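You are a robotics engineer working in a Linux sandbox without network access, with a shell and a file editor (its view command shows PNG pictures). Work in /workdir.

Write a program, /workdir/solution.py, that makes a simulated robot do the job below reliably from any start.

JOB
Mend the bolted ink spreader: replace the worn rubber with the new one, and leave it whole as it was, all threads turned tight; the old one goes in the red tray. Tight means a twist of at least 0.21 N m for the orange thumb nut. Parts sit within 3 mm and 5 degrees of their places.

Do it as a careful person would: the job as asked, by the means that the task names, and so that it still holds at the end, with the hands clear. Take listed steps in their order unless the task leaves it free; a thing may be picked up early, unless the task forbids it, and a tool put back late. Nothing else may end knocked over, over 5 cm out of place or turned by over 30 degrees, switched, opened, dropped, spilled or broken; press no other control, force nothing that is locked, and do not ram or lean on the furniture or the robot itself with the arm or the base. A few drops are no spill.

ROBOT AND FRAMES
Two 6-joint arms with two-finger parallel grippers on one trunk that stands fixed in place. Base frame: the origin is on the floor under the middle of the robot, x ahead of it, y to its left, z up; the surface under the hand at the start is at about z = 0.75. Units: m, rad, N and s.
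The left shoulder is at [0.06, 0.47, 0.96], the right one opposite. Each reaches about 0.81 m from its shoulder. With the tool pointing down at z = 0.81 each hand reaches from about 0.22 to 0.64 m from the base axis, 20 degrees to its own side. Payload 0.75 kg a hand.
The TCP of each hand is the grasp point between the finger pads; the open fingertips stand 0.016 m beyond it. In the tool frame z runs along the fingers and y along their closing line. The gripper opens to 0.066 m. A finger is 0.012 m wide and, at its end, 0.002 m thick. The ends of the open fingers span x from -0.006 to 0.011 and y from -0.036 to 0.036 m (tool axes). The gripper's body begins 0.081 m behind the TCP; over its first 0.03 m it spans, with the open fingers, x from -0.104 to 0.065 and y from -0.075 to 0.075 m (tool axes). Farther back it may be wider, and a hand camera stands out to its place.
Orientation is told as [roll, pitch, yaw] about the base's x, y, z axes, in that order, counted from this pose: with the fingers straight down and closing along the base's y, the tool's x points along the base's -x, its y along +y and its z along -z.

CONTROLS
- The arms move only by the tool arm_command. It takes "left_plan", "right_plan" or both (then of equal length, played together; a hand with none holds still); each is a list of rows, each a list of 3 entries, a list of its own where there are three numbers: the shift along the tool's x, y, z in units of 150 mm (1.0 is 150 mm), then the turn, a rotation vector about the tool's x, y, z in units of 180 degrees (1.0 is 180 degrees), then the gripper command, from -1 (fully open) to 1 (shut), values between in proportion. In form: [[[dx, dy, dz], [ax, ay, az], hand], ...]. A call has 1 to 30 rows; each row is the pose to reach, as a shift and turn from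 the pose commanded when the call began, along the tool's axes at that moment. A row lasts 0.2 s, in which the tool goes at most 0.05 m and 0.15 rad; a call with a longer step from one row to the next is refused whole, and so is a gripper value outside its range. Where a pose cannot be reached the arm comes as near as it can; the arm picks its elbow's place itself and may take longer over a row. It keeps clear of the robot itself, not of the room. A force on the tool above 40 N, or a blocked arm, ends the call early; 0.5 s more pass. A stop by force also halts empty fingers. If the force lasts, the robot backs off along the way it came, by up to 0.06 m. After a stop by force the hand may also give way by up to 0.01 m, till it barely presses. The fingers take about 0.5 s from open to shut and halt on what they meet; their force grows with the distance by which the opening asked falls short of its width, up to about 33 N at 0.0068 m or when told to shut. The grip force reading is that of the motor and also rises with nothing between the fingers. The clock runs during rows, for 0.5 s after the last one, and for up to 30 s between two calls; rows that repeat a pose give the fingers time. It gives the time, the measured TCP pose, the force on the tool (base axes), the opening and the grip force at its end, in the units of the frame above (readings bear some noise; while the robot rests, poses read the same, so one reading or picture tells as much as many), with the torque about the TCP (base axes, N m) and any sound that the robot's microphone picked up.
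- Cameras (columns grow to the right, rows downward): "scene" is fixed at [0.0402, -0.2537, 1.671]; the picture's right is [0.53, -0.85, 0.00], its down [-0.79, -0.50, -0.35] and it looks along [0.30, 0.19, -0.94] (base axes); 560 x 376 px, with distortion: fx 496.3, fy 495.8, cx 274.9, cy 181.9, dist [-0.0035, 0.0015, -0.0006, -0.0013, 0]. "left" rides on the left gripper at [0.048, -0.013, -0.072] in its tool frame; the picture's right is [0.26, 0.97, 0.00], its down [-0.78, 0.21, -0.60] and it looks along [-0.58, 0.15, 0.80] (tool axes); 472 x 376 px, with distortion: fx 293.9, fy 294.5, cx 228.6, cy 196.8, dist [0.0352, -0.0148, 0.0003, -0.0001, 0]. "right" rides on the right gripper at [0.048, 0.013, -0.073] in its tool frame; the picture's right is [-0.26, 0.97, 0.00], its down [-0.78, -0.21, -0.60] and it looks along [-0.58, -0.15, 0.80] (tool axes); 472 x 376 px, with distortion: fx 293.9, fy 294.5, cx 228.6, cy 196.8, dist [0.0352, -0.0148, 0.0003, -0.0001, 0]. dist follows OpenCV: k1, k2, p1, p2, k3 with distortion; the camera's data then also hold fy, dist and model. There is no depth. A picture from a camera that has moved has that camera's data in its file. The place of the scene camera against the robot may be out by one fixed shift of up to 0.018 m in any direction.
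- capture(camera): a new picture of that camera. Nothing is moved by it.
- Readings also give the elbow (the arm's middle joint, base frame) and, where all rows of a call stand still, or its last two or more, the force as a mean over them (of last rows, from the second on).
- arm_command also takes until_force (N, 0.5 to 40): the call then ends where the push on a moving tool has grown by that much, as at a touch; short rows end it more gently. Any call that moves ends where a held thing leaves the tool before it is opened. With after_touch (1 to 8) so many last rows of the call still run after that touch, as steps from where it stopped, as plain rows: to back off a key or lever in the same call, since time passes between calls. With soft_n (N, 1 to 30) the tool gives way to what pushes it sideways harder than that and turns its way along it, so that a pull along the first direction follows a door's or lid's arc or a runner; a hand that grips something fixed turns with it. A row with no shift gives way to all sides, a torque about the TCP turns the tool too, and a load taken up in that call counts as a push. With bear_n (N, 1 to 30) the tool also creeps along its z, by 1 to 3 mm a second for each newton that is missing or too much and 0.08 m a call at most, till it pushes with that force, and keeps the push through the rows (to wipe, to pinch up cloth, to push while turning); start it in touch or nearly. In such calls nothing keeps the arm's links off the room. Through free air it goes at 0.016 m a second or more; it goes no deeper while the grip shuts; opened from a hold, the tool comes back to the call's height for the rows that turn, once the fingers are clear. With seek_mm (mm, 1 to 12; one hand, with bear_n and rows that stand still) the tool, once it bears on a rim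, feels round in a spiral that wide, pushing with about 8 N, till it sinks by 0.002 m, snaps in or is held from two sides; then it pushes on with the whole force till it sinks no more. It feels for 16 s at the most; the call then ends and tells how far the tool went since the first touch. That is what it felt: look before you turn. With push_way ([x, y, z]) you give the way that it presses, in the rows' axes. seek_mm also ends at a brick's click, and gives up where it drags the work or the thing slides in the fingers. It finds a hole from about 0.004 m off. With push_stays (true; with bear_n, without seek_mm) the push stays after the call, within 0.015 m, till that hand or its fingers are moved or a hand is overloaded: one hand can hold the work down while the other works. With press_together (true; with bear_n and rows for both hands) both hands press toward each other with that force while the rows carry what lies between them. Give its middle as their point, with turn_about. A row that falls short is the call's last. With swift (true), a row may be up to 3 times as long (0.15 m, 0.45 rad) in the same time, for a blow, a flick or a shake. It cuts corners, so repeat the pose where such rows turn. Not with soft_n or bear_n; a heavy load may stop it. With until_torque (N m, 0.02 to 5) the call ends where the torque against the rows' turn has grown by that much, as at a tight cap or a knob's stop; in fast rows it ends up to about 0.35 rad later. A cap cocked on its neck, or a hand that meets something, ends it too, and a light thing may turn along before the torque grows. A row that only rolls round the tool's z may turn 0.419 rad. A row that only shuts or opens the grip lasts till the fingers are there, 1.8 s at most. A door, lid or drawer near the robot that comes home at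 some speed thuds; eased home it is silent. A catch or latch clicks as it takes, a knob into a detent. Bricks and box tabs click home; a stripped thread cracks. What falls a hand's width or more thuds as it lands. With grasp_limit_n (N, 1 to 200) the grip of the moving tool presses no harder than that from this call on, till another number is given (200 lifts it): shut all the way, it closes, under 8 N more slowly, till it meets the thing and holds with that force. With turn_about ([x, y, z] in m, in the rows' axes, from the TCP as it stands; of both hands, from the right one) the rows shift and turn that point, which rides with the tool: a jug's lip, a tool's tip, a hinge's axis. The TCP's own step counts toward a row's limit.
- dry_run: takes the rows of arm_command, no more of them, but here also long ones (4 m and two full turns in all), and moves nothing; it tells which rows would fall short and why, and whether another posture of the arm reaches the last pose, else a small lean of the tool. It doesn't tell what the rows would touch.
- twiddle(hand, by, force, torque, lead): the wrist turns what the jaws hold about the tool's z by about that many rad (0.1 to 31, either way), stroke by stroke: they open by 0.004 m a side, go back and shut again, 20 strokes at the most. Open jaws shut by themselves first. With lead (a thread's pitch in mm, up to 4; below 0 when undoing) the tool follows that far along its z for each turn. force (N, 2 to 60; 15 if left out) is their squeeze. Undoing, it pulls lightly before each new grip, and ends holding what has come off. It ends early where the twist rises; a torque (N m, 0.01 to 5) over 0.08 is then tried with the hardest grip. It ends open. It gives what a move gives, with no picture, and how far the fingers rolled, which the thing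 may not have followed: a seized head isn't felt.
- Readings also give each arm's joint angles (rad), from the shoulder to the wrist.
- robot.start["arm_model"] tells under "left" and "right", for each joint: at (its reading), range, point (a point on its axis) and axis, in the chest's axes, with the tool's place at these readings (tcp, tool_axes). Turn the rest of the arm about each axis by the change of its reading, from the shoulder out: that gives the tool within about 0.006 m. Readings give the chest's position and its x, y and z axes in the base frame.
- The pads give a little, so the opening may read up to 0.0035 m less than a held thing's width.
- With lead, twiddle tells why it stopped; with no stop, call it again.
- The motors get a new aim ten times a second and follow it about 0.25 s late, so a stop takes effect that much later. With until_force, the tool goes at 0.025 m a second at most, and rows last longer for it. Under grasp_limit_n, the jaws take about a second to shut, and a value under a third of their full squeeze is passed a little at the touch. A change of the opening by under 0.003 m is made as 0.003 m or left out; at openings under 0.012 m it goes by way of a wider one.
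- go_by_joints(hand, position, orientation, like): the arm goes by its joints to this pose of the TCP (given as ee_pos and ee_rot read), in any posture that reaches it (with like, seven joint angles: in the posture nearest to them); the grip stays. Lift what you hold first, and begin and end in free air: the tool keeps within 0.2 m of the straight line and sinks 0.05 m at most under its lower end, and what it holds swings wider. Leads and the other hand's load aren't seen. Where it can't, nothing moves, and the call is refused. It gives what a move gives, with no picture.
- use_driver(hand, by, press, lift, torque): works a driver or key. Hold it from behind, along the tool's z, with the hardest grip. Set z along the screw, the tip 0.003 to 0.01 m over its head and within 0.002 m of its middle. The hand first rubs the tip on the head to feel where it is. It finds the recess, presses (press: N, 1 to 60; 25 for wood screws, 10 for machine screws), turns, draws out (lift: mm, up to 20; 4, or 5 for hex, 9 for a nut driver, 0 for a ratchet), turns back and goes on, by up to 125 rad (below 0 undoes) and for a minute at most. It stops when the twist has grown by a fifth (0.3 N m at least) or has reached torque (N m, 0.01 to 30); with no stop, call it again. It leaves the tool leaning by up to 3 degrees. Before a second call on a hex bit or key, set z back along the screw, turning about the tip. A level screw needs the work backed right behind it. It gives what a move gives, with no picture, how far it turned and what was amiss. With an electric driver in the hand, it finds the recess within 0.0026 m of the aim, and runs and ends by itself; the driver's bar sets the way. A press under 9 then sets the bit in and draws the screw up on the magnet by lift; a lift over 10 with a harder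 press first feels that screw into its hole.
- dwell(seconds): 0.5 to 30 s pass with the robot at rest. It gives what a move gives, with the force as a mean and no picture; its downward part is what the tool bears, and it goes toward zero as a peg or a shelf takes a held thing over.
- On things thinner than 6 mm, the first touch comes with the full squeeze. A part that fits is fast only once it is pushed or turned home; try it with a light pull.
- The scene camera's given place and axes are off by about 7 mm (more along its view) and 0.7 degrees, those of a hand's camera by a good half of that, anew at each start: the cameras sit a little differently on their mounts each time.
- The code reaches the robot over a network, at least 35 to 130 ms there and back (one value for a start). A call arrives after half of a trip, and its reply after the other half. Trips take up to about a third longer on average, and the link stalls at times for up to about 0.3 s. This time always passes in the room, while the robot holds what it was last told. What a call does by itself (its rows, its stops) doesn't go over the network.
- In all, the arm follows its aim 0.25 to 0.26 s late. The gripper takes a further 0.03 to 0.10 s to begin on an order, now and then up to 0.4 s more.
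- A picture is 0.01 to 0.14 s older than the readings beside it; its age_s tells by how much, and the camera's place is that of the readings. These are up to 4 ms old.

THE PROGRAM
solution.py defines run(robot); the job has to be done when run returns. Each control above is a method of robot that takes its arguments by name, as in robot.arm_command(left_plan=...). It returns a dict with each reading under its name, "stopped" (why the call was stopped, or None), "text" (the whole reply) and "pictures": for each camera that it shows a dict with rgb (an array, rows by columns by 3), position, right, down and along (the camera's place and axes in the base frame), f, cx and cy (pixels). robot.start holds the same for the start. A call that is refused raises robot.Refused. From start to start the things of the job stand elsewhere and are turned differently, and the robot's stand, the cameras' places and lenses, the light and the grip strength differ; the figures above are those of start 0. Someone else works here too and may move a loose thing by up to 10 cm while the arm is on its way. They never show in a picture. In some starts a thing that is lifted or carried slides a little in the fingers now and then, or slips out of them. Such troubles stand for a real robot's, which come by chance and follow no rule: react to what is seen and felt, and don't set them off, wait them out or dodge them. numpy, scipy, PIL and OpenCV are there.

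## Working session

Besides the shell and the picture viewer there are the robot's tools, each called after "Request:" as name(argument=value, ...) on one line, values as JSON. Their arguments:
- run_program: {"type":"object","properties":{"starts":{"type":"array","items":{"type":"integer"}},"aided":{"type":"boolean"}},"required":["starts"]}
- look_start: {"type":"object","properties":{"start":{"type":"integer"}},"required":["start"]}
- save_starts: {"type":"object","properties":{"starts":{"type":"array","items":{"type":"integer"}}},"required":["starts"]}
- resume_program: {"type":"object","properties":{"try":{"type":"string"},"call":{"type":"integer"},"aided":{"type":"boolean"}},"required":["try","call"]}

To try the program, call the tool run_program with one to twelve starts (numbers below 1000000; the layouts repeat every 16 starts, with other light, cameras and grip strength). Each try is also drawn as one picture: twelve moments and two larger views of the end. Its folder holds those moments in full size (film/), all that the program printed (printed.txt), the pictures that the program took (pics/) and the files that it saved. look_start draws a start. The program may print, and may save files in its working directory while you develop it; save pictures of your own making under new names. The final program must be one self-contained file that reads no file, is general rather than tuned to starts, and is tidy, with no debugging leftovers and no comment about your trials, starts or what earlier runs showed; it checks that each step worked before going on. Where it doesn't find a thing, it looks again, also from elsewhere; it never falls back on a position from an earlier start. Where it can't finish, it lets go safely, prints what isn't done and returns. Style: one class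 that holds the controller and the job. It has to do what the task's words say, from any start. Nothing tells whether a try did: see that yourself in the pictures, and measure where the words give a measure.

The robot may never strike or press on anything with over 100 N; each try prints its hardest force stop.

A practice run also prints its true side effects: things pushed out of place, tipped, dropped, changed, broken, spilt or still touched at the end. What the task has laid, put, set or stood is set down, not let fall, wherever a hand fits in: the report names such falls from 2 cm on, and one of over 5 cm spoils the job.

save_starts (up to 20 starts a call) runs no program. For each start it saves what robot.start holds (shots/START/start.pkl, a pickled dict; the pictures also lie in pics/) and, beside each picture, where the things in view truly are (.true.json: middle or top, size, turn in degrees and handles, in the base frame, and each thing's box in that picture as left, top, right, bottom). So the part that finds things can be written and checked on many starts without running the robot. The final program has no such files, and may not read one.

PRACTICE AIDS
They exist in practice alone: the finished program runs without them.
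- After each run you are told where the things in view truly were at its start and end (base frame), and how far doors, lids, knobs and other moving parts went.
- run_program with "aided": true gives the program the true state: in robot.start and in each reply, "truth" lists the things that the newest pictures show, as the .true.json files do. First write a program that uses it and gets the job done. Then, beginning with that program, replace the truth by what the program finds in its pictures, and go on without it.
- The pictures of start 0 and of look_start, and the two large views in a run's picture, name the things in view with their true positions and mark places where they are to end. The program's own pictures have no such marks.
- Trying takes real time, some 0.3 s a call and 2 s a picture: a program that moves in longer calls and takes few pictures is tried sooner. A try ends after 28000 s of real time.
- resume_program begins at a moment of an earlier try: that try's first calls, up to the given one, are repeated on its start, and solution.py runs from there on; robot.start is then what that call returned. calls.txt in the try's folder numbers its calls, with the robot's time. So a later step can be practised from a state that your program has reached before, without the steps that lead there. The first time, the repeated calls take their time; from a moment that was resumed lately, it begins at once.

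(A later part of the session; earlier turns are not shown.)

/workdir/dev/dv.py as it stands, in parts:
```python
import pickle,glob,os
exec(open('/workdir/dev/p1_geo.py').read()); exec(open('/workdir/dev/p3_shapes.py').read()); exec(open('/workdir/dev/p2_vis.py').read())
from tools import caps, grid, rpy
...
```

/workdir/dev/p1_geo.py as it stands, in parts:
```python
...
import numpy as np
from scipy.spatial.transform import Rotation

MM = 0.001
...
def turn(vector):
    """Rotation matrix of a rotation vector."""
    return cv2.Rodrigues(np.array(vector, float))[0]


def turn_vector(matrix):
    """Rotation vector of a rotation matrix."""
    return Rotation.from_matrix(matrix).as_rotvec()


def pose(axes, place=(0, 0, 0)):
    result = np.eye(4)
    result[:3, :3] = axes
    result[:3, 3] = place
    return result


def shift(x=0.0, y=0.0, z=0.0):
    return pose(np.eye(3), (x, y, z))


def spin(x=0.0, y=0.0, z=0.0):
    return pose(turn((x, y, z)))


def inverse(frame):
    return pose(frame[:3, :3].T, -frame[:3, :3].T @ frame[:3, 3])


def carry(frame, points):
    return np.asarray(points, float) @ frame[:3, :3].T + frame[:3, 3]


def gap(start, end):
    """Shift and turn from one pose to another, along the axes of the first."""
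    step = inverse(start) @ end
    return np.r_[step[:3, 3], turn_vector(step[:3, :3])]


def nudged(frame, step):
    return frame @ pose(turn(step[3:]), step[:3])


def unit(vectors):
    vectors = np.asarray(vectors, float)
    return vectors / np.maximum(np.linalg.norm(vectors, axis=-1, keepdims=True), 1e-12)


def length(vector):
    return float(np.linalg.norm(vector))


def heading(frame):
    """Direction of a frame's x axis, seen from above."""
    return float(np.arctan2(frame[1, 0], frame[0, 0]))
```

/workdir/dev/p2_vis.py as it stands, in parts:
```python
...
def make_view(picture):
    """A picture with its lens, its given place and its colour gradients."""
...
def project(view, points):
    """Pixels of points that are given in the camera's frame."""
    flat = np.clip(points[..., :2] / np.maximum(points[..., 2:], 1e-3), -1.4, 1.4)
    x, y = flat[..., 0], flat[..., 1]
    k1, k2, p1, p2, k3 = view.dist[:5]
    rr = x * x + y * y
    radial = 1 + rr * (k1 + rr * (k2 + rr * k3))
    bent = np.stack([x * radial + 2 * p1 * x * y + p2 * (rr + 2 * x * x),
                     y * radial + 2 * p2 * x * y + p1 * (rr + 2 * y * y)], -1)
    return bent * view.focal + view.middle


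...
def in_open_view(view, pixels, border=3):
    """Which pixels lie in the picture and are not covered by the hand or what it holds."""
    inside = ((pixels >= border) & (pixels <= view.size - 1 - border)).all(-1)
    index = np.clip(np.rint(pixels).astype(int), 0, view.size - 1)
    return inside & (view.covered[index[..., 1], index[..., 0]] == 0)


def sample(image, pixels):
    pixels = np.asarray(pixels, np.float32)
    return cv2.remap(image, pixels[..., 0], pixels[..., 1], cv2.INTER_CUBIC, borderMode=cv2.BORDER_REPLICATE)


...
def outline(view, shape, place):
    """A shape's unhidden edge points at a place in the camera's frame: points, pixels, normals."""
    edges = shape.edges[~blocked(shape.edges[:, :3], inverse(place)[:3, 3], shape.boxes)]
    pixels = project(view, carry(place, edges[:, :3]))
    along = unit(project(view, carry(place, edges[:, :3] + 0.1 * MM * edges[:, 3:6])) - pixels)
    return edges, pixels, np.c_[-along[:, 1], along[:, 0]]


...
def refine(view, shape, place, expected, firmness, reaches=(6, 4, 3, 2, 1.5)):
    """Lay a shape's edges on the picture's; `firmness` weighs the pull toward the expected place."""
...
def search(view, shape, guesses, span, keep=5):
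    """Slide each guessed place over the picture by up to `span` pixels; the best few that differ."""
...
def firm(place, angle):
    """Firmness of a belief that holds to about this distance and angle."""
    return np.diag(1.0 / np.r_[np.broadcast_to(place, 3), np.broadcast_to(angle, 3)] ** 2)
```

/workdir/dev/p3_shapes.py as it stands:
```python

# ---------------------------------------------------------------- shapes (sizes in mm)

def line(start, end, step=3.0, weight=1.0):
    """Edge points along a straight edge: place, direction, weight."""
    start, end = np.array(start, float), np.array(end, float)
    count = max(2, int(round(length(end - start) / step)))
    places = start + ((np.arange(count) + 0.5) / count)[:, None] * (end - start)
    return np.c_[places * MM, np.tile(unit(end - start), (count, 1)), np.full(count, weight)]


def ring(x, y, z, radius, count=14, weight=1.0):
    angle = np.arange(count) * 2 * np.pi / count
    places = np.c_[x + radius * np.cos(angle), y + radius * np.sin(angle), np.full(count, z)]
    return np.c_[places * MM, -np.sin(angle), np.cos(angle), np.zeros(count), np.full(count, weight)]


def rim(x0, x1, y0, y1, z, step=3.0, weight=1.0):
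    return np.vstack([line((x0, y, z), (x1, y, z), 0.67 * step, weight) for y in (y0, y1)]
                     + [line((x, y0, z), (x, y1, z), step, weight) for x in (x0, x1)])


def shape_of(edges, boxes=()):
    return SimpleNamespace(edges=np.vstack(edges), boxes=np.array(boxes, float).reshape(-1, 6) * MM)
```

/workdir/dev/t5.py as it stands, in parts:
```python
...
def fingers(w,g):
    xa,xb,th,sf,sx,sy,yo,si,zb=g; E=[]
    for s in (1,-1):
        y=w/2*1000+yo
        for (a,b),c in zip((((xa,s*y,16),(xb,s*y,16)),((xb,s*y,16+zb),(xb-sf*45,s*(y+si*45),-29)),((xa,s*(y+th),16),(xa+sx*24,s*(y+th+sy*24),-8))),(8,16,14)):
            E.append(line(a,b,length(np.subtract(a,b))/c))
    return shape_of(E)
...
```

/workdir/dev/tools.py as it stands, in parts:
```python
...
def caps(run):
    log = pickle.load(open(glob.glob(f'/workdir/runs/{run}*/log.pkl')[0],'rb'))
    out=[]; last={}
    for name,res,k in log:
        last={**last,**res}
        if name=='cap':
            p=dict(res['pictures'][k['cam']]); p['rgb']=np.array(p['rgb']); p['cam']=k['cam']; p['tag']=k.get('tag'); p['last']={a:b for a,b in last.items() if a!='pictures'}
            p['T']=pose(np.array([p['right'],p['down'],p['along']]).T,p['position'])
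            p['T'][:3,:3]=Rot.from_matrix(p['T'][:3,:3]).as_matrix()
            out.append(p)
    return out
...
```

View /workdir/v/a.png

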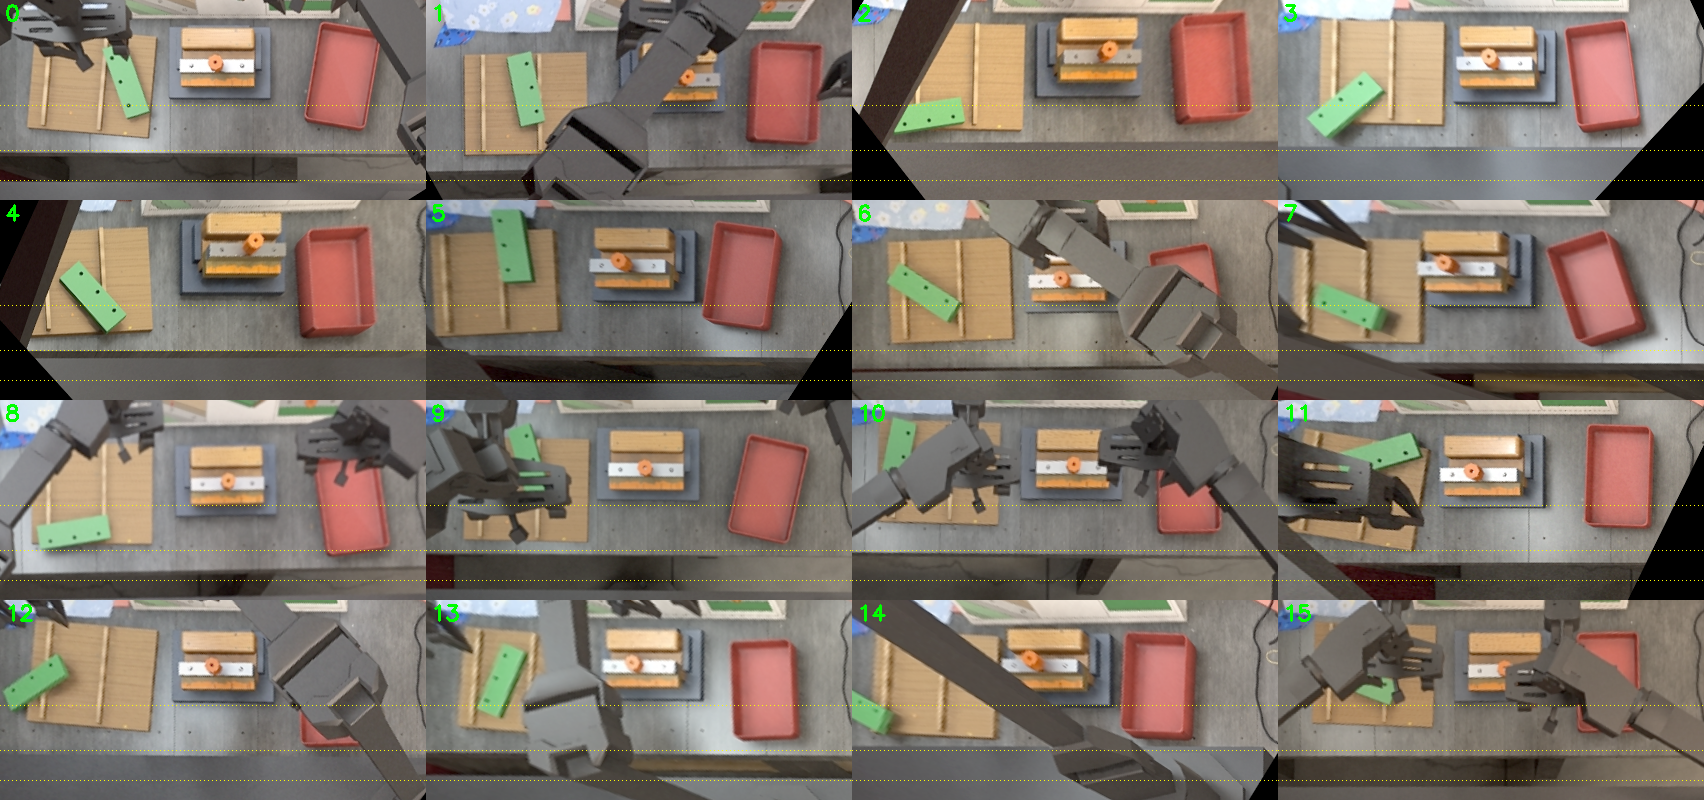

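```bash
cd /workdir/dev
python3 - <<'E'
s=open('p2_vis.py').read()
s=s.replace('''    flat = np.clip(points[..., :2] / np.maximum(points[..., 2:], 1e-3), -1.4, 1.4)
''','''    flat = points[..., :2] / np.maximum(points[..., 2:], 3 * MM)
''')
s=s.replace('''    rr = x * x + y * y
    radial = 1 + rr * (k1 + rr * (k2 + rr * k3))
''','''    rr = np.minimum(x * x + y * y, 1.5)
    radial = 1 + rr * (k1 + rr * (k2 + rr * k3))
''')
s=s.replace('''def sample(image, pixels):''','''def cover(view, points, margin=3):
    """Mark a convex body, given by points in the camera's frame, as blocking the view."""
    pixels = np.rint(np.clip(project(view, points), -3e4, 3e4)).astype(np.int32)
    hull = cv2.convexHull(pixels)
    cv2.fillConvexPoly(view.covered, hull, 1)
    cv2.polylines(view.covered, [hull], True, 1, 2 * margin)


def sample(image, pixels):''')
open('p2_vis.py','w').write(s)
E
cat > p5_things.py <<'E'


def finger_shape(width):
    """The edges of both fingertips in the tool's frame."""
    edges = []
    for side in (1, -1):
        y = width / 2 / MM
        edges += [line((8.85, side * y, 16), (-1, side * y, 16), 1.2),
                  line((-1, side * y, 16), (-17.3, side * (y + 4.5), -29), 3.0),
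                  line((8.85, side * (y + 2), 16), (13.6, side * (y + 12.3), -8), 1.9)]
    return shape_of(edges)


def finger_bodies(width):
    """Points on the outside of each finger, in the tool's frame."""
    y = width / 2 / MM
    return [np.array([(x, side * (y + out), 16 - up) for up in (0, 10, 24, 45, 70)
                      for x in (-1 - 0.37 * up, 8.85 + 0.22 * up) for out in (0.08 * up, 2 + 0.45 * up)]) * MM
            for side in (1, -1)]


SPREADER = shape_of(
    [rim(-12, 12, -70, 70, 44), line((-34, -70, 34), (-34, 70, 34)), ring(0, 0, 60, 3.2, weight=2)]
    + [edge for y in (-1, 1) for edge in (line((-34, 70 * y, 34), (-12, 70 * y, 34), 2), ring(0, 48 * y, 44, 3.5),
                                          line((12, 70 * y, 25), (36, 70 * y, 25), 2))],
    [(-12, 12, -70, 70, 34, 44), (-34, 12, -70, 70, 25, 34), (-14, 14, -14, 14, 44, 59.9)])
E
cat > p4_kin.py <<'E'


# ---------------------------------------------------------------- arm model

TABLE = 0.75
DOWNWARD = pose(np.diag([-1.0, 1.0, -1.0]))             # the tool at roll, pitch and yaw zero
SLACK = np.array([2.0, 11.0, 3.5, 1.5, 2.0, 1.5]) * MM  # half the dead band of each joint, rad


def make_arm(start, side):
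    """Kinematics and state of one arm."""
    model = start["arm_model"][side]
    used = [i for i, axis in enumerate(model["axis"]) if length(axis) > 0.5]
    chest = pose(Rotation.from_matrix(np.array(start["chest axes"]).T).as_matrix(), start["chest position"])
    return SimpleNamespace(
        side=side, used=used,
        at=np.array(model["at"])[used],
        limits=np.array(model["range"])[used],
        axes=unit(np.array(model["axis"])[used] @ chest[:3, :3].T),
        points=carry(chest, np.array(model["point"])[used]),
        rest=chest @ pose(Rotation.from_matrix(np.array(model["tool_axes"]).T).as_matrix(), model["tcp"]),
        offsets=np.zeros(6), grip=-1.0, fingers=None, mount=None, held=None)


def forward(arm, joints):
    """The tool's pose at these joint angles, and its Jacobian in the base frame."""
    frame, axes, points = np.eye(4), [], []
    for axis, point, angle in zip(arm.axes, arm.points, joints - arm.at):
        axes.append(frame[:3, :3] @ axis)
        points.append(frame[:3, :3] @ point + frame[:3, 3])
        rotation = turn(axis * angle)
        frame = frame @ pose(rotation, point - rotation @ point)
    frame = frame @ arm.rest
    return frame, np.vstack([np.cross(axes, frame[:3, 3] - np.array(points)).T, np.array(axes).T])


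def base_gap(start, end):
    """Shift and turn from one pose to another, along the base's axes."""
    return np.r_[end[:3, 3] - start[:3, 3], turn_vector(end[:3, :3] @ start[:3, :3].T)]


def solve_joints(arm, target, joints):
    """Joint readings near the given ones that put the tool at the target; None if there are none."""
    joints = joints.copy()
    for _ in range(40):
        frame, jacobian = forward(arm, joints + arm.offsets)
        error = base_gap(frame, target)
        if length(error) < 2e-5:
            return joints
        step = np.linalg.solve(jacobian.T @ jacobian + 1e-5 * np.eye(6), jacobian.T @ error)
        joints += step * min(1.0, 0.4 / np.abs(step).max())
        joints[2] = max(joints[2], arm.limits[2, 0])
    return None


def wrapped(angle):
    return (angle + np.pi) % (2 * np.pi) - np.pi


def hand_pose(x, y, z, yaw):
    """The tool pointing straight down."""
    return shift(x, y, z) @ spin(z=yaw) @ DOWNWARD


def calibrate(arm, sightings):
    """Fit the joints' offsets and the camera's mount to sightings of one level thing on the table."""
    first = forward(arm, sightings[0].joints + arm.offsets)[0] @ arm.mount @ sightings[0].place
    play = np.linalg.inv(firm(0.3 * MM, 0.002))
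    roots = [np.linalg.cholesky(np.linalg.inv(np.linalg.inv(fit.firmness) + play)).T for fit in sightings]
    finger_root = np.linalg.cholesky(arm.fingers.firmness).T

    def misfit(guess):
        mount, thing = inverse(nudged(arm.fingers.place, guess[6:12])), nudged(first, guess[12:])
        parts = [root @ gap(fit.place, inverse(forward(arm, fit.joints + guess[:6])[0] @ mount) @ thing)
                 for fit, root in zip(sightings, roots)]
        return np.concatenate(parts + [guess[:6] / [0.02, 0.02, 0.02, 0.05, 0.05, 0.05], finger_root @ guess[6:12],
                                       thing[2, :2] / 0.002, [(thing[2, 3] - TABLE) / (4 * MM)]])

    result = least_squares(misfit, np.r_[arm.offsets, np.zeros(12)], x_scale=0.01, loss="soft_l1", f_scale=2.0)
    arm.offsets, arm.mount = result.x[:6], inverse(nudged(arm.fingers.place, result.x[6:12]))
    return np.abs(result.fun).max()
E
sed -i 's/^from scipy.spatial.transform import Rotation/from scipy.optimize import least_squares\nfrom scipy.spatial.transform import Rotation/' p1_geo.py
cat > c1_arm.py <<'E'


class Trouble(Exception):
    """A step could not be done."""


class SpreaderRepair:
    """Arm control, perception and the job itself."""

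    def __init__(self, robot):
        self.robot = robot
        self.readings = dict(robot.start)
        self.arms = {side: make_arm(robot.start, side) for side in ("left", "right")}

    # ------------------------------------------------------------ readings

    def call(self, control, **arguments):
        reply = getattr(self.robot, control)(**arguments)
        self.readings.update(reply)
        return reply

    def reading(self, arm, name):
        return np.array(self.readings[f"{arm.side}_{name}"], float)

    def width(self, arm):
        return float(self.reading(arm, "grip_width"))

    def read_pose(self, arm):
        axes = Rotation.from_euler("xyz", self.reading(arm, "ee_rot")).as_matrix()
        return pose(axes @ DOWNWARD[:3, :3], self.reading(arm, "ee_pos"))

    def joints(self, arm):
        """The joint readings, sharpened by the pose reading."""
        joints = self.reading(arm, "joint angles")[arm.used]
        frame, jacobian = forward(arm, joints)
        weights = 1 / np.repeat([0.2 * MM, 0.6 * MM], 3)
        matrix = np.vstack([jacobian * weights[:, None], np.eye(6) / (0.6 * MM)])
        error = np.r_[base_gap(frame, self.read_pose(arm)) * weights, np.zeros(6)]
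        return joints + np.linalg.lstsq(matrix, error, rcond=None)[0]

    def tool(self, arm):
        """Where the tool is, with the joints' offsets allowed for."""
        return forward(arm, self.joints(arm) + arm.offsets)[0]

    # ------------------------------------------------------------ motion

    def command(self, arm, steps, **options):
        """Play steps (shift and turn along the tool's axes) from the pose last commanded."""
        rows = [[(step[:3] / 0.15).tolist(), (step[3:] / np.pi).tolist(), arm.grip] for step in steps]
        return self.call("arm_command", **{f"{arm.side}_plan": rows}, **options)

    def path_to(self, arm, target, stride):
        """Joint readings along a straight line to the target, the wrist turning the way that it can."""
        joints, start = self.joints(arm), self.tool(arm)
        end = solve_joints(arm, target, joints)
        if end is None:
            raise Trouble(f"a place is out of the {arm.side} arm's reach")
        roll = wrapped(end[5]) - joints[5]
        way = base_gap(start, target @ spin(z=-roll))
        count = int(max(1, np.ceil(length(way[:3]) / stride), np.ceil((length(way[3:]) + abs(roll)) / 0.12)))
        path = []
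        for part in np.arange(1, count + 1) / count:
            between = pose(turn(part * way[3:]) @ start[:3, :3], start[:3, 3] + part * way[:3]) @ spin(z=part * roll)
            joints = solve_joints(arm, between, joints)
            if joints is None:
                raise Trouble(f"a path leaves the {arm.side} arm's reach")
            path.append(joints)
        return path

    def follow(self, arm, path, **options):
        """Lead the joints through a path, each a dead band ahead of where it is to be, then ease off."""
        last = self.joints(arm)
        origin, aims = forward(arm, last)[0], []
        for joints in path:
            aims.append(joints + SLACK * np.clip((joints - last) * len(path) / (1.5 * MM), -1, 1))
            last = joints
        aims += [aims[-1], aims[-1], path[-1]]
        return self.command(arm, [gap(origin, forward(arm, aim)[0]) for aim in aims], **options)

    def move(self, arm, target, stride=0.03, **options):
        while True:
            path = self.path_to(arm, target, stride)
            reply = self.follow(arm, path[:24], **options)
            if len(path) <= 24 or reply["stopped"]:
                return reply

    def settle(self, arm, target, aside=0.6 * MM, height=1.5 * MM, tries=6):
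        """Creep onto the target, leaving small errors to the light joints."""
        scale = np.array([aside, aside, height, 0.012, 0.012, 0.007])
        for _ in range(tries):
            joints = self.joints(arm)
            frame, jacobian = forward(arm, joints + arm.offsets)
            error = base_gap(frame, target) / scale
            if length(error[:2]) < 1 and np.abs(error[2:]).max() < 1:
                return True
            matrix = np.vstack([jacobian / scale[:, None], np.diag([1, 2, 1, 0.5, 0.5, 0.3]) / 0.03])
            step = np.linalg.lstsq(matrix, np.r_[error, np.zeros(6)], rcond=None)[0]
            self.follow(arm, [joints + 0.8 * step])
        return False

    def set_grip(self, arm, width, **options):
        arm.grip = float(np.clip(1 - 2 * width / 0.066, -1, 1))
        return self.command(arm, [np.zeros(6)] * 3, **options)

    # ------------------------------------------------------------ looking

    def view_of(self, arm, picture):
        """A hand camera's picture, with the camera's true place and the fingers masked out."""
        view = make_view(picture)
        if arm.fingers is None or arm.fingers.match < 0.8:
            given, shape = inverse(view.camera) @ self.read_pose(arm), finger_shape(self.width(arm))
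            guesses = search(view, shape, [shift(z=depth * MM) @ given for depth in (-6, 0, 6)], 40)
            fit = max((refine(view, shape, guess, given, firm(4 * MM, 0.005)) for guess in guesses),
                      key=lambda found: found.match)
            if arm.fingers is None or fit.match > arm.fingers.match:
                arm.fingers, arm.mount = fit, inverse(fit.place)
            view = make_view(picture)
        view.joints, view.camera = self.joints(arm), self.tool(arm) @ arm.mount
        for body in finger_bodies(self.width(arm)):
            cover(view, carry(inverse(arm.mount), body))
        return view

    def look(self, arm):
        return self.view_of(arm, self.call("capture", camera=arm.side)["pictures"][arm.side])
E
cat > d0_log.py <<'E'


import pickle, base64, zlib, traceback
np.set_printoptions(precision=2, suppress=True, linewidth=170)
class Dev(SpreaderRepair):
    def __init__(self, robot, state=None):
        self.log = []; self.out = open('dev.txt', 'w'); self.n = 0
        if state is None: super().__init__(robot)
        else:
            self.__dict__.update(pickle.loads(zlib.decompress(base64.b64decode(state))))
            self.robot = robot; self.readings.update(robot.start)
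    def say(self, *a):
        print('[%d %.0fs]' % (self.n, self.readings['clock']), *a, file=self.out, flush=True)
    def call(self, control, **k):
        r = super().call(control, **k); self.n += 1
        rr = {a: b for a, b in r.items() if a != 'pictures'}
        if control == 'capture':
            rr['picture'] = {**r['pictures'][k['camera']]}; rr['picture']['rgb'] = np.array(rr['picture']['rgb'], np.uint8)
        self.log.append((self.n, control, k, rr))
        if r.get('stopped') or control not in ('arm_command', 'capture') or any(x in k for x in ('bear_n', 'until_torque')):
            t = r['text']; self.say(control, {a: b for a, b in k.items() if 'plan' not in a}, 'STOP:', r.get('stopped'), '|', ' / '.join(l for l in t.split('\n') if not l.startswith(('left_', 'right_', 'chest', 'clock'))))
        return r
    def look(self, arm):
        v = super().look(arm)
        self.log[-1][3]['state'] = dict(camera=v.camera, joints=v.joints, mount=arm.mount, offsets=arm.offsets, width=self.width(arm), covered=np.packbits(v.covered), side=arm.side)
        return v
    def show(self, arm, tag, target=None):
        T = self.tool(arm)
        e = base_gap(target, T) * 1000 if target is not None else T[:3, 3] * 1000
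        self.say(tag, e, 'q6 %.2f' % self.joints(arm)[5], 'F', self.reading(arm, 'contact_force'), 'M', self.reading(arm, 'torque'), 'w %.1f' % (self.width(arm) * 1000), self.reading(arm, 'grip_force'))
    def mark(self, name):
        d = {a: b for a, b in self.__dict__.items() if a not in ('log', 'out', 'robot')}
        d['readings'] = {a: b for a, b in self.readings.items() if a not in ('pictures', 'truth', 'text')}
        open('state_%s_%d.txt' % (name, self.n), 'wb').write(base64.b64encode(zlib.compress(pickle.dumps(d))))
        self.say('MARK', name)
    def true(self, name):
        return next(t for t in self.robot.start['truth'] if t['name'] == name and 'centre' in t)
    def save(self): pickle.dump(self.log, open('log.pkl', 'wb'))
def run(robot):
    x = Dev(robot, STATE)
    try: experiment(x)
    except Exception: x.say(traceback.format_exc()); print(traceback.format_exc()[-600:])
    finally: x.save()
E
cat > build.py <<'E'
import sys,glob,os
os.chdir('/workdir/dev')
parts=['p1_geo.py','p2_vis.py','p3_shapes.py','p5_things.py','p4_kin.py']+sorted(glob.glob('c[0-9]*.py'))
s=''.join(open(p).read() for p in parts)
open('core.py','w').write(s)
if len(sys.argv)>1:
    if sys.argv[1]=='final': s+=open('z_run.py').read()
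    else:
        s+=open('d0_log.py').read()+open(sys.argv[1]).read()
        s+='\nSTATE = %r\n'%(open(glob.glob('/workdir/runs/'+sys.argv[2])[0]).read() if len(sys.argv)>2 else None)
    open('/workdir/solution.py','w').write(s); compile(s,'s','exec')
E
cat > e6.py <<'E'
def sight(x, arm, shape, J, wide=True):
    v = x.look(arm); X0 = inverse(v.camera) @ J
    G = search(v, shape, [X0 @ shift(0, 0, dz) @ spin(z=a) for a in np.radians([-6, -3, 0, 3, 6]) for dz in (-.012, 0, .012)], 50) if wide else [X0]
    f = max([refine(v, shape, g, X0, firm(.015, .06)) for g in G], key=lambda r: r.count)
    f.joints = v.joints; f.frame = v.camera @ f.place
    x.say('sight %.2f %d' % (f.match, f.count), f.frame[:3, 3] * 1000, np.degrees(turn_vector(f.frame[:3, :3])))
    return f
def experiment(x):
    S = x.true('clamp bar')['centre']; J = shift(S[0], S[1], .75)
    for a in x.arms.values(): x.view_of(a, x.robot.start['pictures'][a.side])
    sg = 1 if S[1] > 0 else -1
    arm, other = (x.arms['left'], x.arms['right'])[::sg]
    x.move(other, hand_pose(.33, -sg * .33, 1.0, 0))
    F = []
    for yaw, d, z in ((0, .02, .13), (1.3, .01, .11), (-1.3, .01, .11), (0, 0, .095)):
        T = J @ shift(0, 0, z) @ spin(z=yaw) @ shift(d) @ DOWNWARD
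        x.move(arm, T); x.show(arm, 'moved', T)
        F.append(sight(x, arm, SPREADER, J))
        x.say('cal %.1f' % calibrate(arm, F), np.degrees(arm.offsets), arm.mount[:3, 3] * 1000)
        J = x.tool(arm) @ arm.mount @ F[-1].place
        x.say('J', J[:3, 3] * 1000, np.degrees(turn_vector(J[:3, :3])))
        J = shift(*J[:3, 3]) @ spin(z=heading(J))
    x.J = J
    x.set_grip(arm, .044)
    T = J @ shift(0, 0, .063) @ DOWNWARD
    x.move(arm, T, .008); x.show(arm, 'down', T)
    for i in range(5):
        ok = x.settle(arm, T, tries=1); x.show(arm, 'settle', T)
        if ok: break
    x.look(arm); x.mark('atnut')
    x.set_grip(arm, 0); x.show(arm, 'shut', T); x.look(arm)
    for i in range(4):
        r = x.call('twiddle', hand=arm.side, by=-6.28, force=25, lead=-1.0); x.show(arm, 'twiddled', T); x.look(arm)
        x.mark('tw%d' % i)
E
python3 build.py e6.py
```

```text
(no output)
```

Request:
run_program(starts=[0], aided=true)

```text
start 0: the program ran to its end; ended at 165 s after 23 calls; force stops 0; side effects: none; picture: runs/007_start0/film.png
truly, at the start (base frame, m): new rubber middle [0.386, 0.071, 0.768], turned 19.0 degrees; clamp bar middle [0.405, -0.11, 0.789], turned -90.0 degrees; orange thumb nut middle [0.405, -0.11, 0.802], turned -90.0 degrees; worn rubber middle [0.394, -0.11, 0.779], turned -90.0 degrees; red tray top [0.395, -0.35, 0.754], turned -100.0 degrees; spares board middle [0.387, 0.143, 0.758], turned -95.0 degrees; red tray middle [0.395, -0.35, 0.764], turned -100.0 degrees; spreader handle middle [0.436, -0.11, 0.783], turned -90.0 degrees; spreader jig middle [0.425, -0.11, 0.762], turned -90.0 degrees; spreader leaflet middle [0.612, -0.134, 0.883], turned -90.0 degrees; rubber band middle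 [0.458, -0.531, 0.751], turned -90.0 degrees; cord offcut middle [0.511, -0.532, 0.752]; foam offcut middle [0.635, 0.144, 0.752], its own corners [[0.558, 0.225, 0.752], [0.545, 0.082, 0.752], [0.709, 0.087, 0.752], [0.726, 0.184, 0.752]], 100% lying open; jar lid middle [0.564, -0.576, 0.813], turned -90.0 degrees; flowered cloth middle [0.643, 0.211, 0.753], its own corners [[0.535, 0.325, 0.753], [0.525, 0.122, 0.751], [0.739, 0.18, 0.756], [0.715, 0.272, 0.752]], 100% lying open; pigment jar middle [0.564, -0.576, 0.784], turned -90.0 degrees
truly, at the end (base frame, m): new rubber middle [0.386, 0.071, 0.768], turned 19.0 degrees; clamp bar middle [0.404, -0.11, 0.789], turned -90.0 degrees; orange thumb nut middle [0.404, -0.111, 0.806], turned -95.0 degrees; worn rubber middle [0.393, -0.11, 0.779], turned -90.0 degrees; spreader handle middle [0.435, -0.111, 0.783], turned -90.0 degrees; spreader jig middle [0.425, -0.11, 0.762], turned -90.0 degrees; spreader leaflet middle [0.612, -0.134, 0.883], turned -90.0 degrees; red tray middle [0.395, -0.35, 0.764], turned -100.0 degrees; spares board middle [0.387, 0.143, 0.758], turned -95.0 degrees; cloth scrap middle [0.526, 0.308, 0.751], its own corners [[0.499, 0.354, 0.751], [0.504, 0.291, 0.751], [0.543, 0.264, 0.751], [0.563, 0.324, 0.751]], 100% lying open; foam offcut middle [0.635, 0.144, 0.752], its own corners [[0.558, 0.225, 0.752], [0.545, 0.082, 0.752], [0.709, 0.087, 0.752], [0.726, 0.184, 0.752]], 100% lying open; flowered cloth middle [0.643, 0.211, 0.753], its own corners [[0.535, 0.325, 0.753], [0.525, 0.122, 0.751], [0.739, 0.18, 0.756], [0.715, 0.272, 0.752]], 100% lying open; rubber band middle [0.458, -0.531, 0.751], turned -90.0 degrees; lead connector middle [0.738, -0.389, 0.755], turned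 95.0 degrees; cord offcut middle [0.511, -0.532, 0.752]; plastic sleeve middle [0.853, -0.098, 0.83], its own corners [[0.83, 0.027, 0.83], [0.831, -0.223, 0.83], [0.875, -0.223, 0.83], [0.874, 0.027, 0.83]], 100% lying open
```

```bash
cd /workdir; cat runs/007*/dev.txt; cat runs/007*/calls.txt | tail -20
```

```text
[2 6s] moved [ 0.43 -2.97 -1.19 -8.51  4.57  3.7 ] q6 0.77 F [-3.  -1.9 -1.1] M [ 0.08  0.03 -0.01] w 65.9 0.0
[3 6s] sight 0.91 159 [ 403.71 -101.72  750.  ] [ 1.49 -0.69 -1.34]
[3 6s] cal 0.5 [-0.   -0.    0.1  -0.59  1.43  0.01] [ 51.08  19.18 -75.35]
[3 6s] J [ 399.6  -110.33  749.69] [ 0.01 -0.   -1.19]
[4 10s] moved [ 0.53  2.45 -3.19 -1.16 -4.84 -4.04] q6 -0.45 F [ 0.9  0.6 -0.3] M [ 0.04 -0.05  0.03] w 65.9 0.1
[5 10s] sight 0.92 130 [ 399.41 -110.85  749.79] [ 0.02  0.24 -1.29]
[5 10s] cal 0.5 [-0.    0.1  -0.12 -0.73  1.46 -0.5 ] [ 51.07  19.22 -75.32]
[5 10s] J [ 400.82 -110.58  749.96] [-0.01  0.05 -0.74]
[6 16s] moved [-0.58  0.68 -1.92 -1.44  3.95  3.39] q6 2.11 F [ 1.9  3.1 -1. ] M [-0.04 -0.01  0.01] w 65.9 0.0
[7 16s] sight 0.96 151 [ 400.86 -109.82  750.08] [ 0.2  -0.03 -0.7 ]
[7 16s] cal 0.7 [ 0.   -0.03  0.11 -0.75  1.42 -0.36] [ 51.18  19.16 -75.26]
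[7 16s] J [ 400.28 -110.76  750.01] [ 0.07 -0.05 -0.81]
[8 19s] moved [-0.36 -2.04  2.68 -1.37  1.35 -3.34] q6 0.83 F [-1.6 -1.6 -1.3] M [ 0.04 -0.08 -0.03] w 65.9 0.0
[9 19s] sight 0.93 188 [ 400.09 -111.13  749.89] [ 0.02 -0.21 -0.79]
[9 19s] cal 0.6 [-0.   -0.01 -0.01 -0.7   1.58 -0.39] [ 51.19  19.16 -75.24]
[9 19s] J [ 399.93 -110.95  750.35] [ 0.02 -0.15 -0.78]
[11 23s] down [ 1.51  2.11  2.74  4.18 -4.78  0.35] q6 0.83 F [ 2.   1.9 -0.8] M [-0.04  0.    0.02] w 44.1 0.1
[12 25s] settle [-0.32  0.33  0.32  1.17 -0.16  2.86] q6 0.83 F [0.1 0.2 0.1] M [ 0.07 -0.1   0.01] w 44.1 0.0
[12 25s] settle [-0.32  0.33  0.32  1.17 -0.16  2.86] q6 0.83 F [0.1 0.2 0.1] M [ 0.07 -0.1   0.01] w 44.1 0.0
[13 25s] MARK atnut
[14 26s] shut [-0.29  0.32  0.26  3.07 -1.36  2.63] q6 0.83 F [2.4 4.  3.4] M [-0.4   0.1  -0.05] w 26.9 32.9
[16 51s] twiddle {'hand': 'right', 'by': -6.28, 'force': 25, 'lead': -1.0} STOP: None | fingers rolled: -6.283 / strokes: 3
[16 51s] twiddled [   1.03   -1.11    1.04   -3.47   -4.35 3120.95] q6 -2.29 F [-0.3 -1.1 -0.5] M [ 0.04 -0.12  0.  ] w 42.0 0.0
[17 51s] MARK tw0
[18 90s] twiddle {'hand': 'right', 'by': -6.28, 'force': 25, 'lead': -1.0} STOP: None | fingers rolled: -6.283 / strokes: 3
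[18 90s] twiddled [  -3.24    0.76    6.95   13.56   -4.36 3094.43] q6 -2.26 F [ 1.1  2.  -0.2] M [-0.12  0.07  0.02] w 63.0 0.0
[19 90s] MARK tw1
[20 130s] twiddle {'hand': 'right', 'by': -6.28, 'force': 25, 'lead': -1.0} STOP: None | fingers rolled: -6.283 / strokes: 3
[20 130s] twiddled [  -1.73   -0.18    5.63   25.78   12.63 3071.6 ] q6 -2.24 F [-0.6 -0.4  0.4] M [ 0.08 -0.07 -0.01] w 63.0 0.1
[21 130s] MARK tw2
[22 165s] twiddle {'hand': 'right', 'by': -6.28, 'force': 25, 'lead': -1.0} STOP: None | fingers rolled: -6.283 / strokes: 3
[22 165s] twiddled [  -1.44   -0.34    6.41   26.83   22.14 3055.75] q6 -2.23 F [-0.7 -2.2  0.2] M [ 0.01 -0.09  0.  ] w 42.0 0.0
[23 165s] MARK tw3
4 9.8 s arm_command
5 9.8 s capture
6 15.7 s arm_command
7 15.8 s capture
8 19.4 s arm_command
9 19.5 s capture
10 21.2 s arm_command
11 23.3 s arm_command
12 24.7 s arm_command
13 24.8 s capture
14 26.1 s arm_command
15 26.3 s capture
16 50.9 s twiddle
17 51.0 s capture
18 89.5 s twiddle
19 89.5 s capture
20 130.4 s twiddle
21 130.4 s capture
22 164.7 s twiddle
23 164.8 s capture
```

```bash
cd /workdir/dev; cat > dv.py <<'E'
import pickle,glob,os,sys
exec(open('/workdir/dev/core.py').read())
np.set_printoptions(precision=2, suppress=True, linewidth=170)
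def load(run):
    return pickle.load(open(glob.glob(f'/workdir/runs/{run}*/log.pkl')[0],'rb'))
def views(run):
    out={}
    for n,c,k,r in load(run):
        if c=='capture':
            v=make_view(r['picture']); v.rgb=r['picture']['rgb']; v.n=n; v.truth=r.get('truth'); v.given=v.camera.copy()
            if 'state' in r:
                s=r['state']; v.__dict__.update(s); v.covered=np.unpackbits(s['covered'])[:376*472].reshape(376,472).copy()
            out[n]=v
    return out
def img(v,s=2,gamma=.75,mask=False):
    im=(255*(np.clip(cv2.resize((v.rgb if hasattr(v,'rgb') else v.smooth)[...,::-1].astype(np.float32),None,fx=s,fy=s,interpolation=cv2.INTER_CUBIC),0,255)/255.)**gamma).astype(np.uint8)
    if mask:
        c,_=cv2.findContours(cv2.resize(v.covered,im.shape[1::-1],interpolation=0),cv2.RETR_LIST,cv2.CHAIN_APPROX_NONE); cv2.drawContours(im,c,-1,(255,255,0),1)
    if hasattr(v,'n'): cv2.putText(im,str(v.n),(5,22),0,.7,(0,255,255),2)
    return im
def dots(view,shape,place,s=2,gamma=.75,im=None,col=(0,255,0)):
    if im is None: im=img(view,s,gamma)
    e,px,n=outline(view,shape,place); ok=in_open_view(view,px)
    for u,o in zip(px,ok): cv2.circle(im,tuple(int(k) for k in np.clip(((u+.5)*s-.5)*16,-1e6,1e6)),13,col if o else (255,0,255),-1,cv2.LINE_AA,4)
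    return im
def sheet(ims,cols=3,name='a'):
    ims=list(ims); ims+= [np.zeros_like(ims[0])]*(-len(ims)%cols)
    cv2.imwrite(f'/workdir/v/{name}.png',np.vstack([np.hstack(ims[i:i+cols]) for i in range(0,len(ims),cols)]))
E
python3 -c "
from dv import *
V=views('007')
sheet([img(V[n],1.2,mask=True) for n in (9,13,15,17,19,23)])
"
```

```text
(no output)
```

View /workdir/v/a.png

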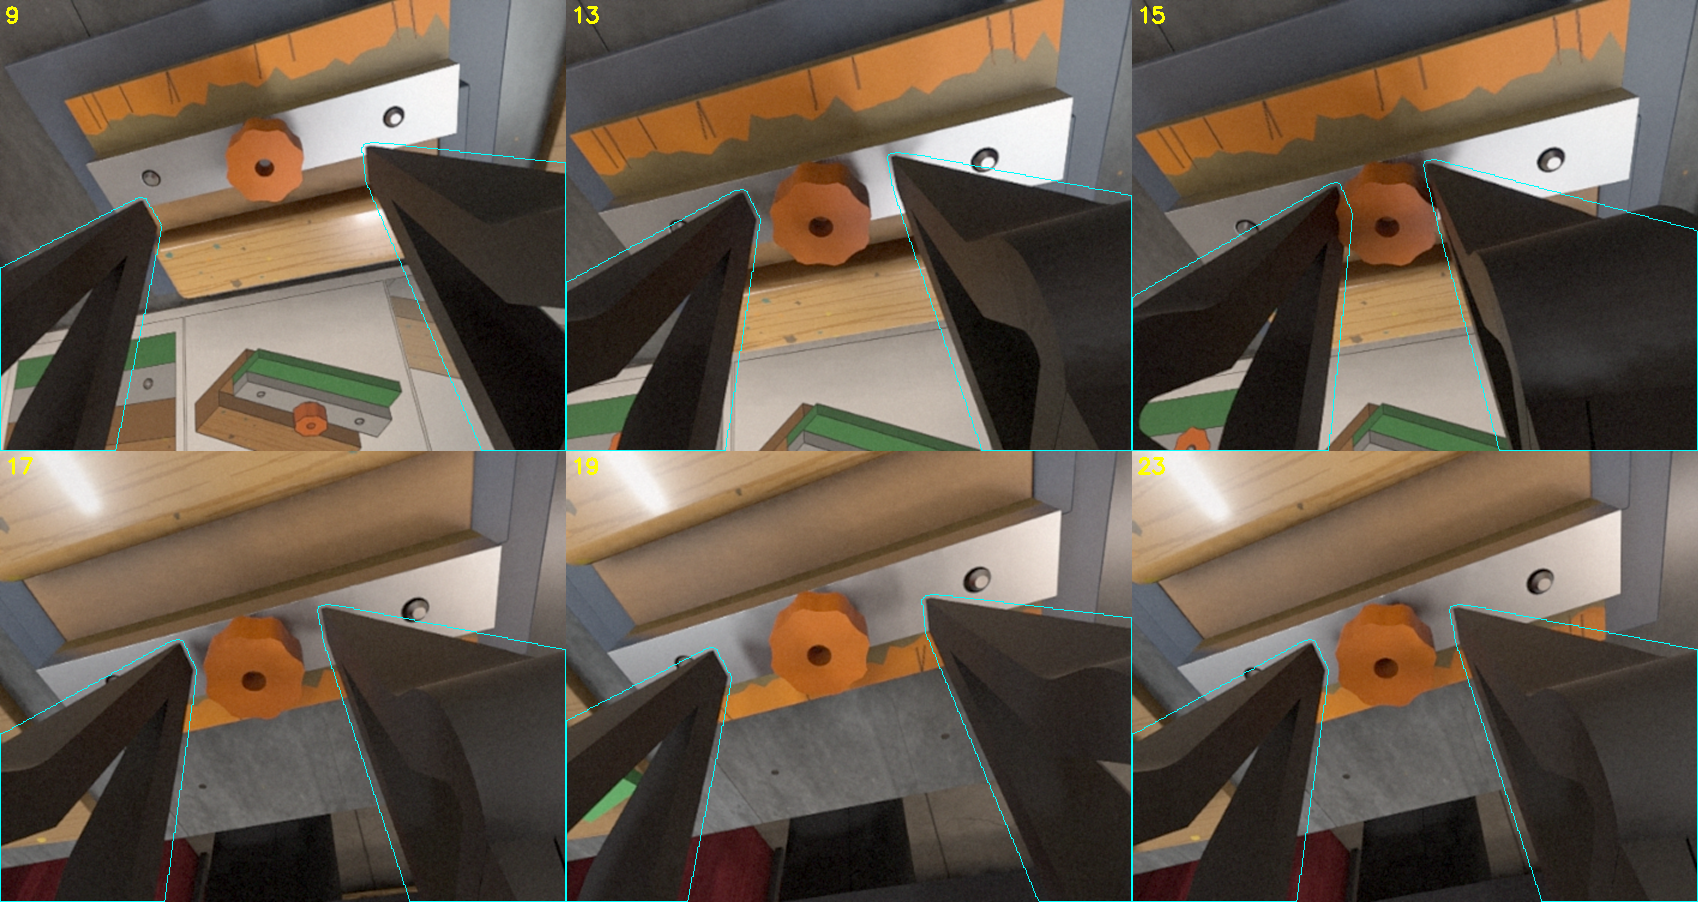

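```bash
cd /workdir/dev; cat > e7.py <<'E'
def experiment(x):
    arm = x.arms['right']; J = x.J
    T = J @ shift(0, 0, .067) @ DOWNWARD
    x.set_grip(arm, .044)
    x.move(arm, T); x.settle(arm, T); x.show(arm, 'settle', T); x.look(arm)
    for i in range(3):
        r = x.call('twiddle', hand=arm.side, by=-25, force=15, lead=-1.0); x.show(arm, 'twiddled', T); x.look(arm)
        x.mark('tw%d' % i)
        if x.width(arm) < .031: break
    arm.grip = 1.0
    T = shift(z=.03) @ x.tool(arm)
    x.move(arm, T, .01); x.show(arm, 'lifted', T); x.look(arm); x.mark('lifted')
E
python3 build.py e7.py '007*/state_tw3*'
```

```text
(no output)
```

Request:
resume_program(try="007_start0", call=23, aided=true)

```text
start 0: the program ran to its end; ended at 328 s after 13 calls; force stops 0; side effects: none; picture: runs/008_start0/film.png
truly, at the start (base frame, m): new rubber middle [0.386, 0.071, 0.768], turned 19.0 degrees; clamp bar middle [0.405, -0.11, 0.789], turned -90.0 degrees; orange thumb nut middle [0.405, -0.11, 0.802], turned -90.0 degrees; worn rubber middle [0.394, -0.11, 0.779], turned -90.0 degrees; red tray top [0.395, -0.35, 0.754], turned -100.0 degrees; spares board middle [0.387, 0.143, 0.758], turned -95.0 degrees; red tray middle [0.395, -0.35, 0.764], turned -100.0 degrees; spreader handle middle [0.436, -0.11, 0.783], turned -90.0 degrees; spreader jig middle [0.425, -0.11, 0.762], turned -90.0 degrees; spreader leaflet middle [0.612, -0.134, 0.883], turned -90.0 degrees; rubber band middle [0.458, -0.531, 0.751], turned -90.0 degrees; cord offcut middle [0.511, -0.532, 0.752]; foam offcut middle [0.635, 0.144, 0.752], its own corners [[0.558, 0.225, 0.752], [0.545, 0.082, 0.752], [0.709, 0.087, 0.752], [0.726, 0.184, 0.752]],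 100% lying open; jar lid middle [0.564, -0.576, 0.813], turned -90.0 degrees; flowered cloth middle [0.643, 0.211, 0.753], its own corners [[0.535, 0.325, 0.753], [0.525, 0.122, 0.751], [0.739, 0.18, 0.756], [0.715, 0.272, 0.752]], 100% lying open; pigment jar middle [0.564, -0.576, 0.784], turned -90.0 degrees
truly, at the end (base frame, m): new rubber middle [0.386, 0.071, 0.768], turned 19.0 degrees; clamp bar middle [0.406, -0.11, 0.789], turned -90.0 degrees; orange thumb nut middle [0.3, -0.182, 0.758], turned -172.0 degrees; worn rubber middle [0.394, -0.11, 0.779], turned -90.0 degrees; spreader handle middle [0.437, -0.11, 0.783], turned -90.0 degrees; spreader jig middle [0.425, -0.11, 0.762], turned -90.0 degrees; spreader leaflet middle [0.612, -0.134, 0.883], turned -90.0 degrees; red tray middle [0.395, -0.35, 0.764], turned -100.0 degrees; spares board middle [0.387, 0.143, 0.758], turned -95.0 degrees; cloth scrap middle [0.526, 0.308, 0.751], its own corners [[0.499, 0.354, 0.751], [0.504, 0.291, 0.751], [0.543, 0.264, 0.751], [0.563, 0.324, 0.751]], 100% lying open; foam offcut middle [0.635, 0.144, 0.752], its own corners [[0.558, 0.225, 0.752], [0.545, 0.082, 0.752], [0.709, 0.087, 0.752], [0.726, 0.184, 0.752]], 100% lying open; flowered cloth middle [0.643, 0.211, 0.753], its own corners [[0.535, 0.325, 0.753], [0.525, 0.122, 0.751], [0.739, 0.18, 0.756], [0.715, 0.272, 0.752]], 100% lying open; rubber band middle [0.458, -0.531, 0.751], turned -90.0 degrees; lead connector middle [0.738, -0.389, 0.755], turned 95.0 degrees; cord offcut middle [0.511, -0.532, 0.752]; plastic sleeve middle [0.853, -0.098, 0.83], its own corners [[0.83, 0.027, 0.83], [0.831, -0.223, 0.83], [0.875, -0.223, 0.83], [0.874, 0.027, 0.83]], 100% lying open
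```

```bash
cd /workdir; cat runs/008*/dev.txt; cat runs/008*/calls.txt | tail -12
```

```text
[27 175s] settle [-0.28 -0.11 -0.48 -1.35  0.73  3.47] q6 0.83 F [ 1.7  1.2 -1.1] M [ 0.06 -0.03  0.01] w 44.9 0.1
[29 247s] twiddle {'hand': 'right', 'by': -25, 'force': 15, 'lead': -1.0} STOP: None | fingers rolled: -12.915 / strokes: 5
[29 247s] twiddled [    0.67    -0.19     0.6      2.96    -0.69 -2680.49] q6 -2.77 F [0.3 0.4 0.1] M [ 0.07 -0.05  0.02] w 65.3 0.1
[30 247s] MARK tw0
[31 321s] twiddle {'hand': 'right', 'by': -25, 'force': 15, 'lead': -1.0} STOP: None | fingers rolled: -12.392 / strokes: 5
[31 321s] twiddled [    1.7     -0.89     7.16   -18.7    -30.35 -2892.09] q6 -2.56 F [ 1.2  2.5 -0.6] M [-0.06  0.06 -0.03] w 65.3 0.1
[32 321s] MARK tw1
[33 326s] twiddle {'hand': 'right', 'by': -25, 'force': 15, 'lead': -1.0} STOP: the jaws are shut, and hold nothing | fingers rolled: 0.0 / strokes: 0 / stopped: the jaws are shut, and hold nothing
[33 326s] twiddled [    1.98    -0.66     7.81   -16.13   -27.54 -2892.33] q6 -2.56 F [ 0.7  1.4 -0.5] M [ 0.01 -0.01  0.  ] w 0.0 26.0
[34 326s] MARK tw2
[35 328s] lifted [-0.77 -1.01 -1.93 -6.5   4.85 -0.55] q6 -2.56 F [ 1.4  1.  -0.9] M [-0.04  0.01 -0.03] w 0.0 25.5
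[36 328s] MARK lifted
25 172.1 s arm_command
26 173.7 s arm_command
27 175.2 s arm_command
28 175.2 s capture
29 246.9 s twiddle
30 246.9 s capture
31 320.6 s twiddle
32 320.6 s capture
33 325.7 s twiddle
34 325.8 s capture
35 327.7 s arm_command
36 327.8 s capture
```

```bash
cd /workdir/dev; python3 -c "
from dv import *
V=views('008')
sheet([img(V[n],1.2) for n in V],3)
for n,c,k,r in load('008'):
    if c=='twiddle': print(r['text'])
    if c=='capture': print(n,[(t['name'],t['centre'],t['yaw'],t['tilt']) for t in r['truth'] if 'nut' in t['name'] or 'handle' in t['name']])
"
```

```text
28 [('orange thumb nut', [0.404, -0.111, 0.806], -95.0, 0), ('spreader handle', [0.435, -0.111, 0.783], -90.0, 0)]
clock: 246.9
left_ee_pos: [0.3292, 0.3309, 0.9989]
left_ee_rot: [-0.012, -0.005, 0.002]
left_contact_force: [0.5, -0.3, -0.1]
left_mean force: [-0.11, -0.04, -0.02]
left_torque: [0.0, 0.0, -0.04]
left_grip_width: 0.0659
left_grip_force: 0.1
left_joint angles: [0.471, -0.168, 0.0, 1.963, 0.009, 1.335, 0.471]
left_elbow: [0.068, 0.466, 1.2661]
right_ee_pos: [0.4029, -0.1057, 0.818]
right_ee_rot: [-0.019, 0.023, -2.707]
right_contact_force: [0.3, 0.4, 0.1]
right_mean force: [0.53, 0.21, 0.01]
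right_torque: [0.07, -0.05, 0.02]
right_grip_width: 0.0653
right_grip_force: 0.1
right_joint angles: [0.812, 0.66, 0.0, 1.408, 0.01, 1.045, -2.77]
right_elbow: [0.2189, -0.3019, 1.1611]
chest position: [-0.0002, -0.0001, 0.9598]
chest axes: [[1.0, 0.0, 0.0], [0.0, 1.0, 0.0], [0.0, 0.0, 1.0]]
fingers rolled: -12.915
strokes: 5
30 [('orange thumb nut', [0.404, -0.111, 0.808], -84.0, 0), ('spreader handle', [0.435, -0.111, 0.783], -90.0, 0)]
clock: 320.6
left_ee_pos: [0.3292, 0.3309, 0.9989]
left_ee_rot: [-0.012, -0.005, 0.002]
left_contact_force: [-0.6, 0.0, 0.0]
left_mean force: [0.01, 0.22, -0.23]
left_torque: [0.01, -0.02, -0.01]
left_grip_width: 0.0659
left_grip_force: 0.1
left_joint angles: [0.471, -0.168, 0.0, 1.963, 0.009, 1.335, 0.469]
left_elbow: [0.068, 0.466, 1.2661]
right_ee_pos: [0.404, -0.1062, 0.8241]
right_ee_rot: [-0.005, 0.002, -2.918]
right_contact_force: [1.2, 2.5, -0.6]
right_mean force: [1.63, 1.72, -0.75]
right_torque: [-0.06, 0.06, -0.03]
right_grip_width: 0.0653
right_grip_force: 0.1
right_joint angles: [0.812, 0.665, 0.0, 1.374, 0.003, 1.1, -2.555]
right_elbow: [0.2201, -0.3019, 1.159]
chest position: [-0.0002, -0.0001, 0.9598]
chest axes: [[1.0, 0.0, 0.0], [0.0, 1.0, 0.0], [0.0, 0.0, 1.0]]
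fingers rolled: -12.392
strokes: 5
32 [('orange thumb nut', [0.405, -0.115, 0.811], -98.0, 17), ('spreader handle', [0.437, -0.11, 0.783], -90.0, 0)]
clock: 325.7
left_ee_pos: [0.3292, 0.3309, 0.9989]
left_ee_rot: [-0.012, -0.005, 0.002]
left_contact_force: [0.4, 0.4, 0.0]
left_mean force: [0.03, 0.0, 0.0]
left_torque: [0.02, 0.0, 0.03]
left_grip_width: 0.0659
left_grip_force: 0.0
left_joint angles: [0.471, -0.168, 0.0, 1.963, 0.009, 1.335, 0.469]
left_elbow: [0.068, 0.466, 1.2661]
right_ee_pos: [0.4044, -0.106, 0.8248]
right_ee_rot: [-0.007, 0.003, -2.918]
right_contact_force: [0.7, 1.4, -0.5]
right_mean force: [0.87, 1.04, -0.52]
right_torque: [0.01, -0.01, 0.0]
right_grip_width: 0.0
right_grip_force: 26.0
right_joint angles: [0.812, 0.663, 0.0, 1.374, 0.003, 1.098, -2.555]
right_elbow: [0.2189, -0.3021, 1.16]
chest position: [-0.0002, -0.0001, 0.9598]
chest axes: [[1.0, 0.0, 0.0], [0.0, 1.0, 0.0], [0.0, 0.0, 1.0]]
fingers rolled: 0.0
strokes: 0
stopped: the jaws are shut, and hold nothing
34 [('orange thumb nut', [0.3, -0.182, 0.758], -172.0, 0), ('spreader handle', [0.437, -0.11, 0.783], -90.0, 0)]
36 [('orange thumb nut', [0.3, -0.182, 0.758], -172.0, 0), ('spreader handle', [0.437, -0.11, 0.783], -90.0, 0)]
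```

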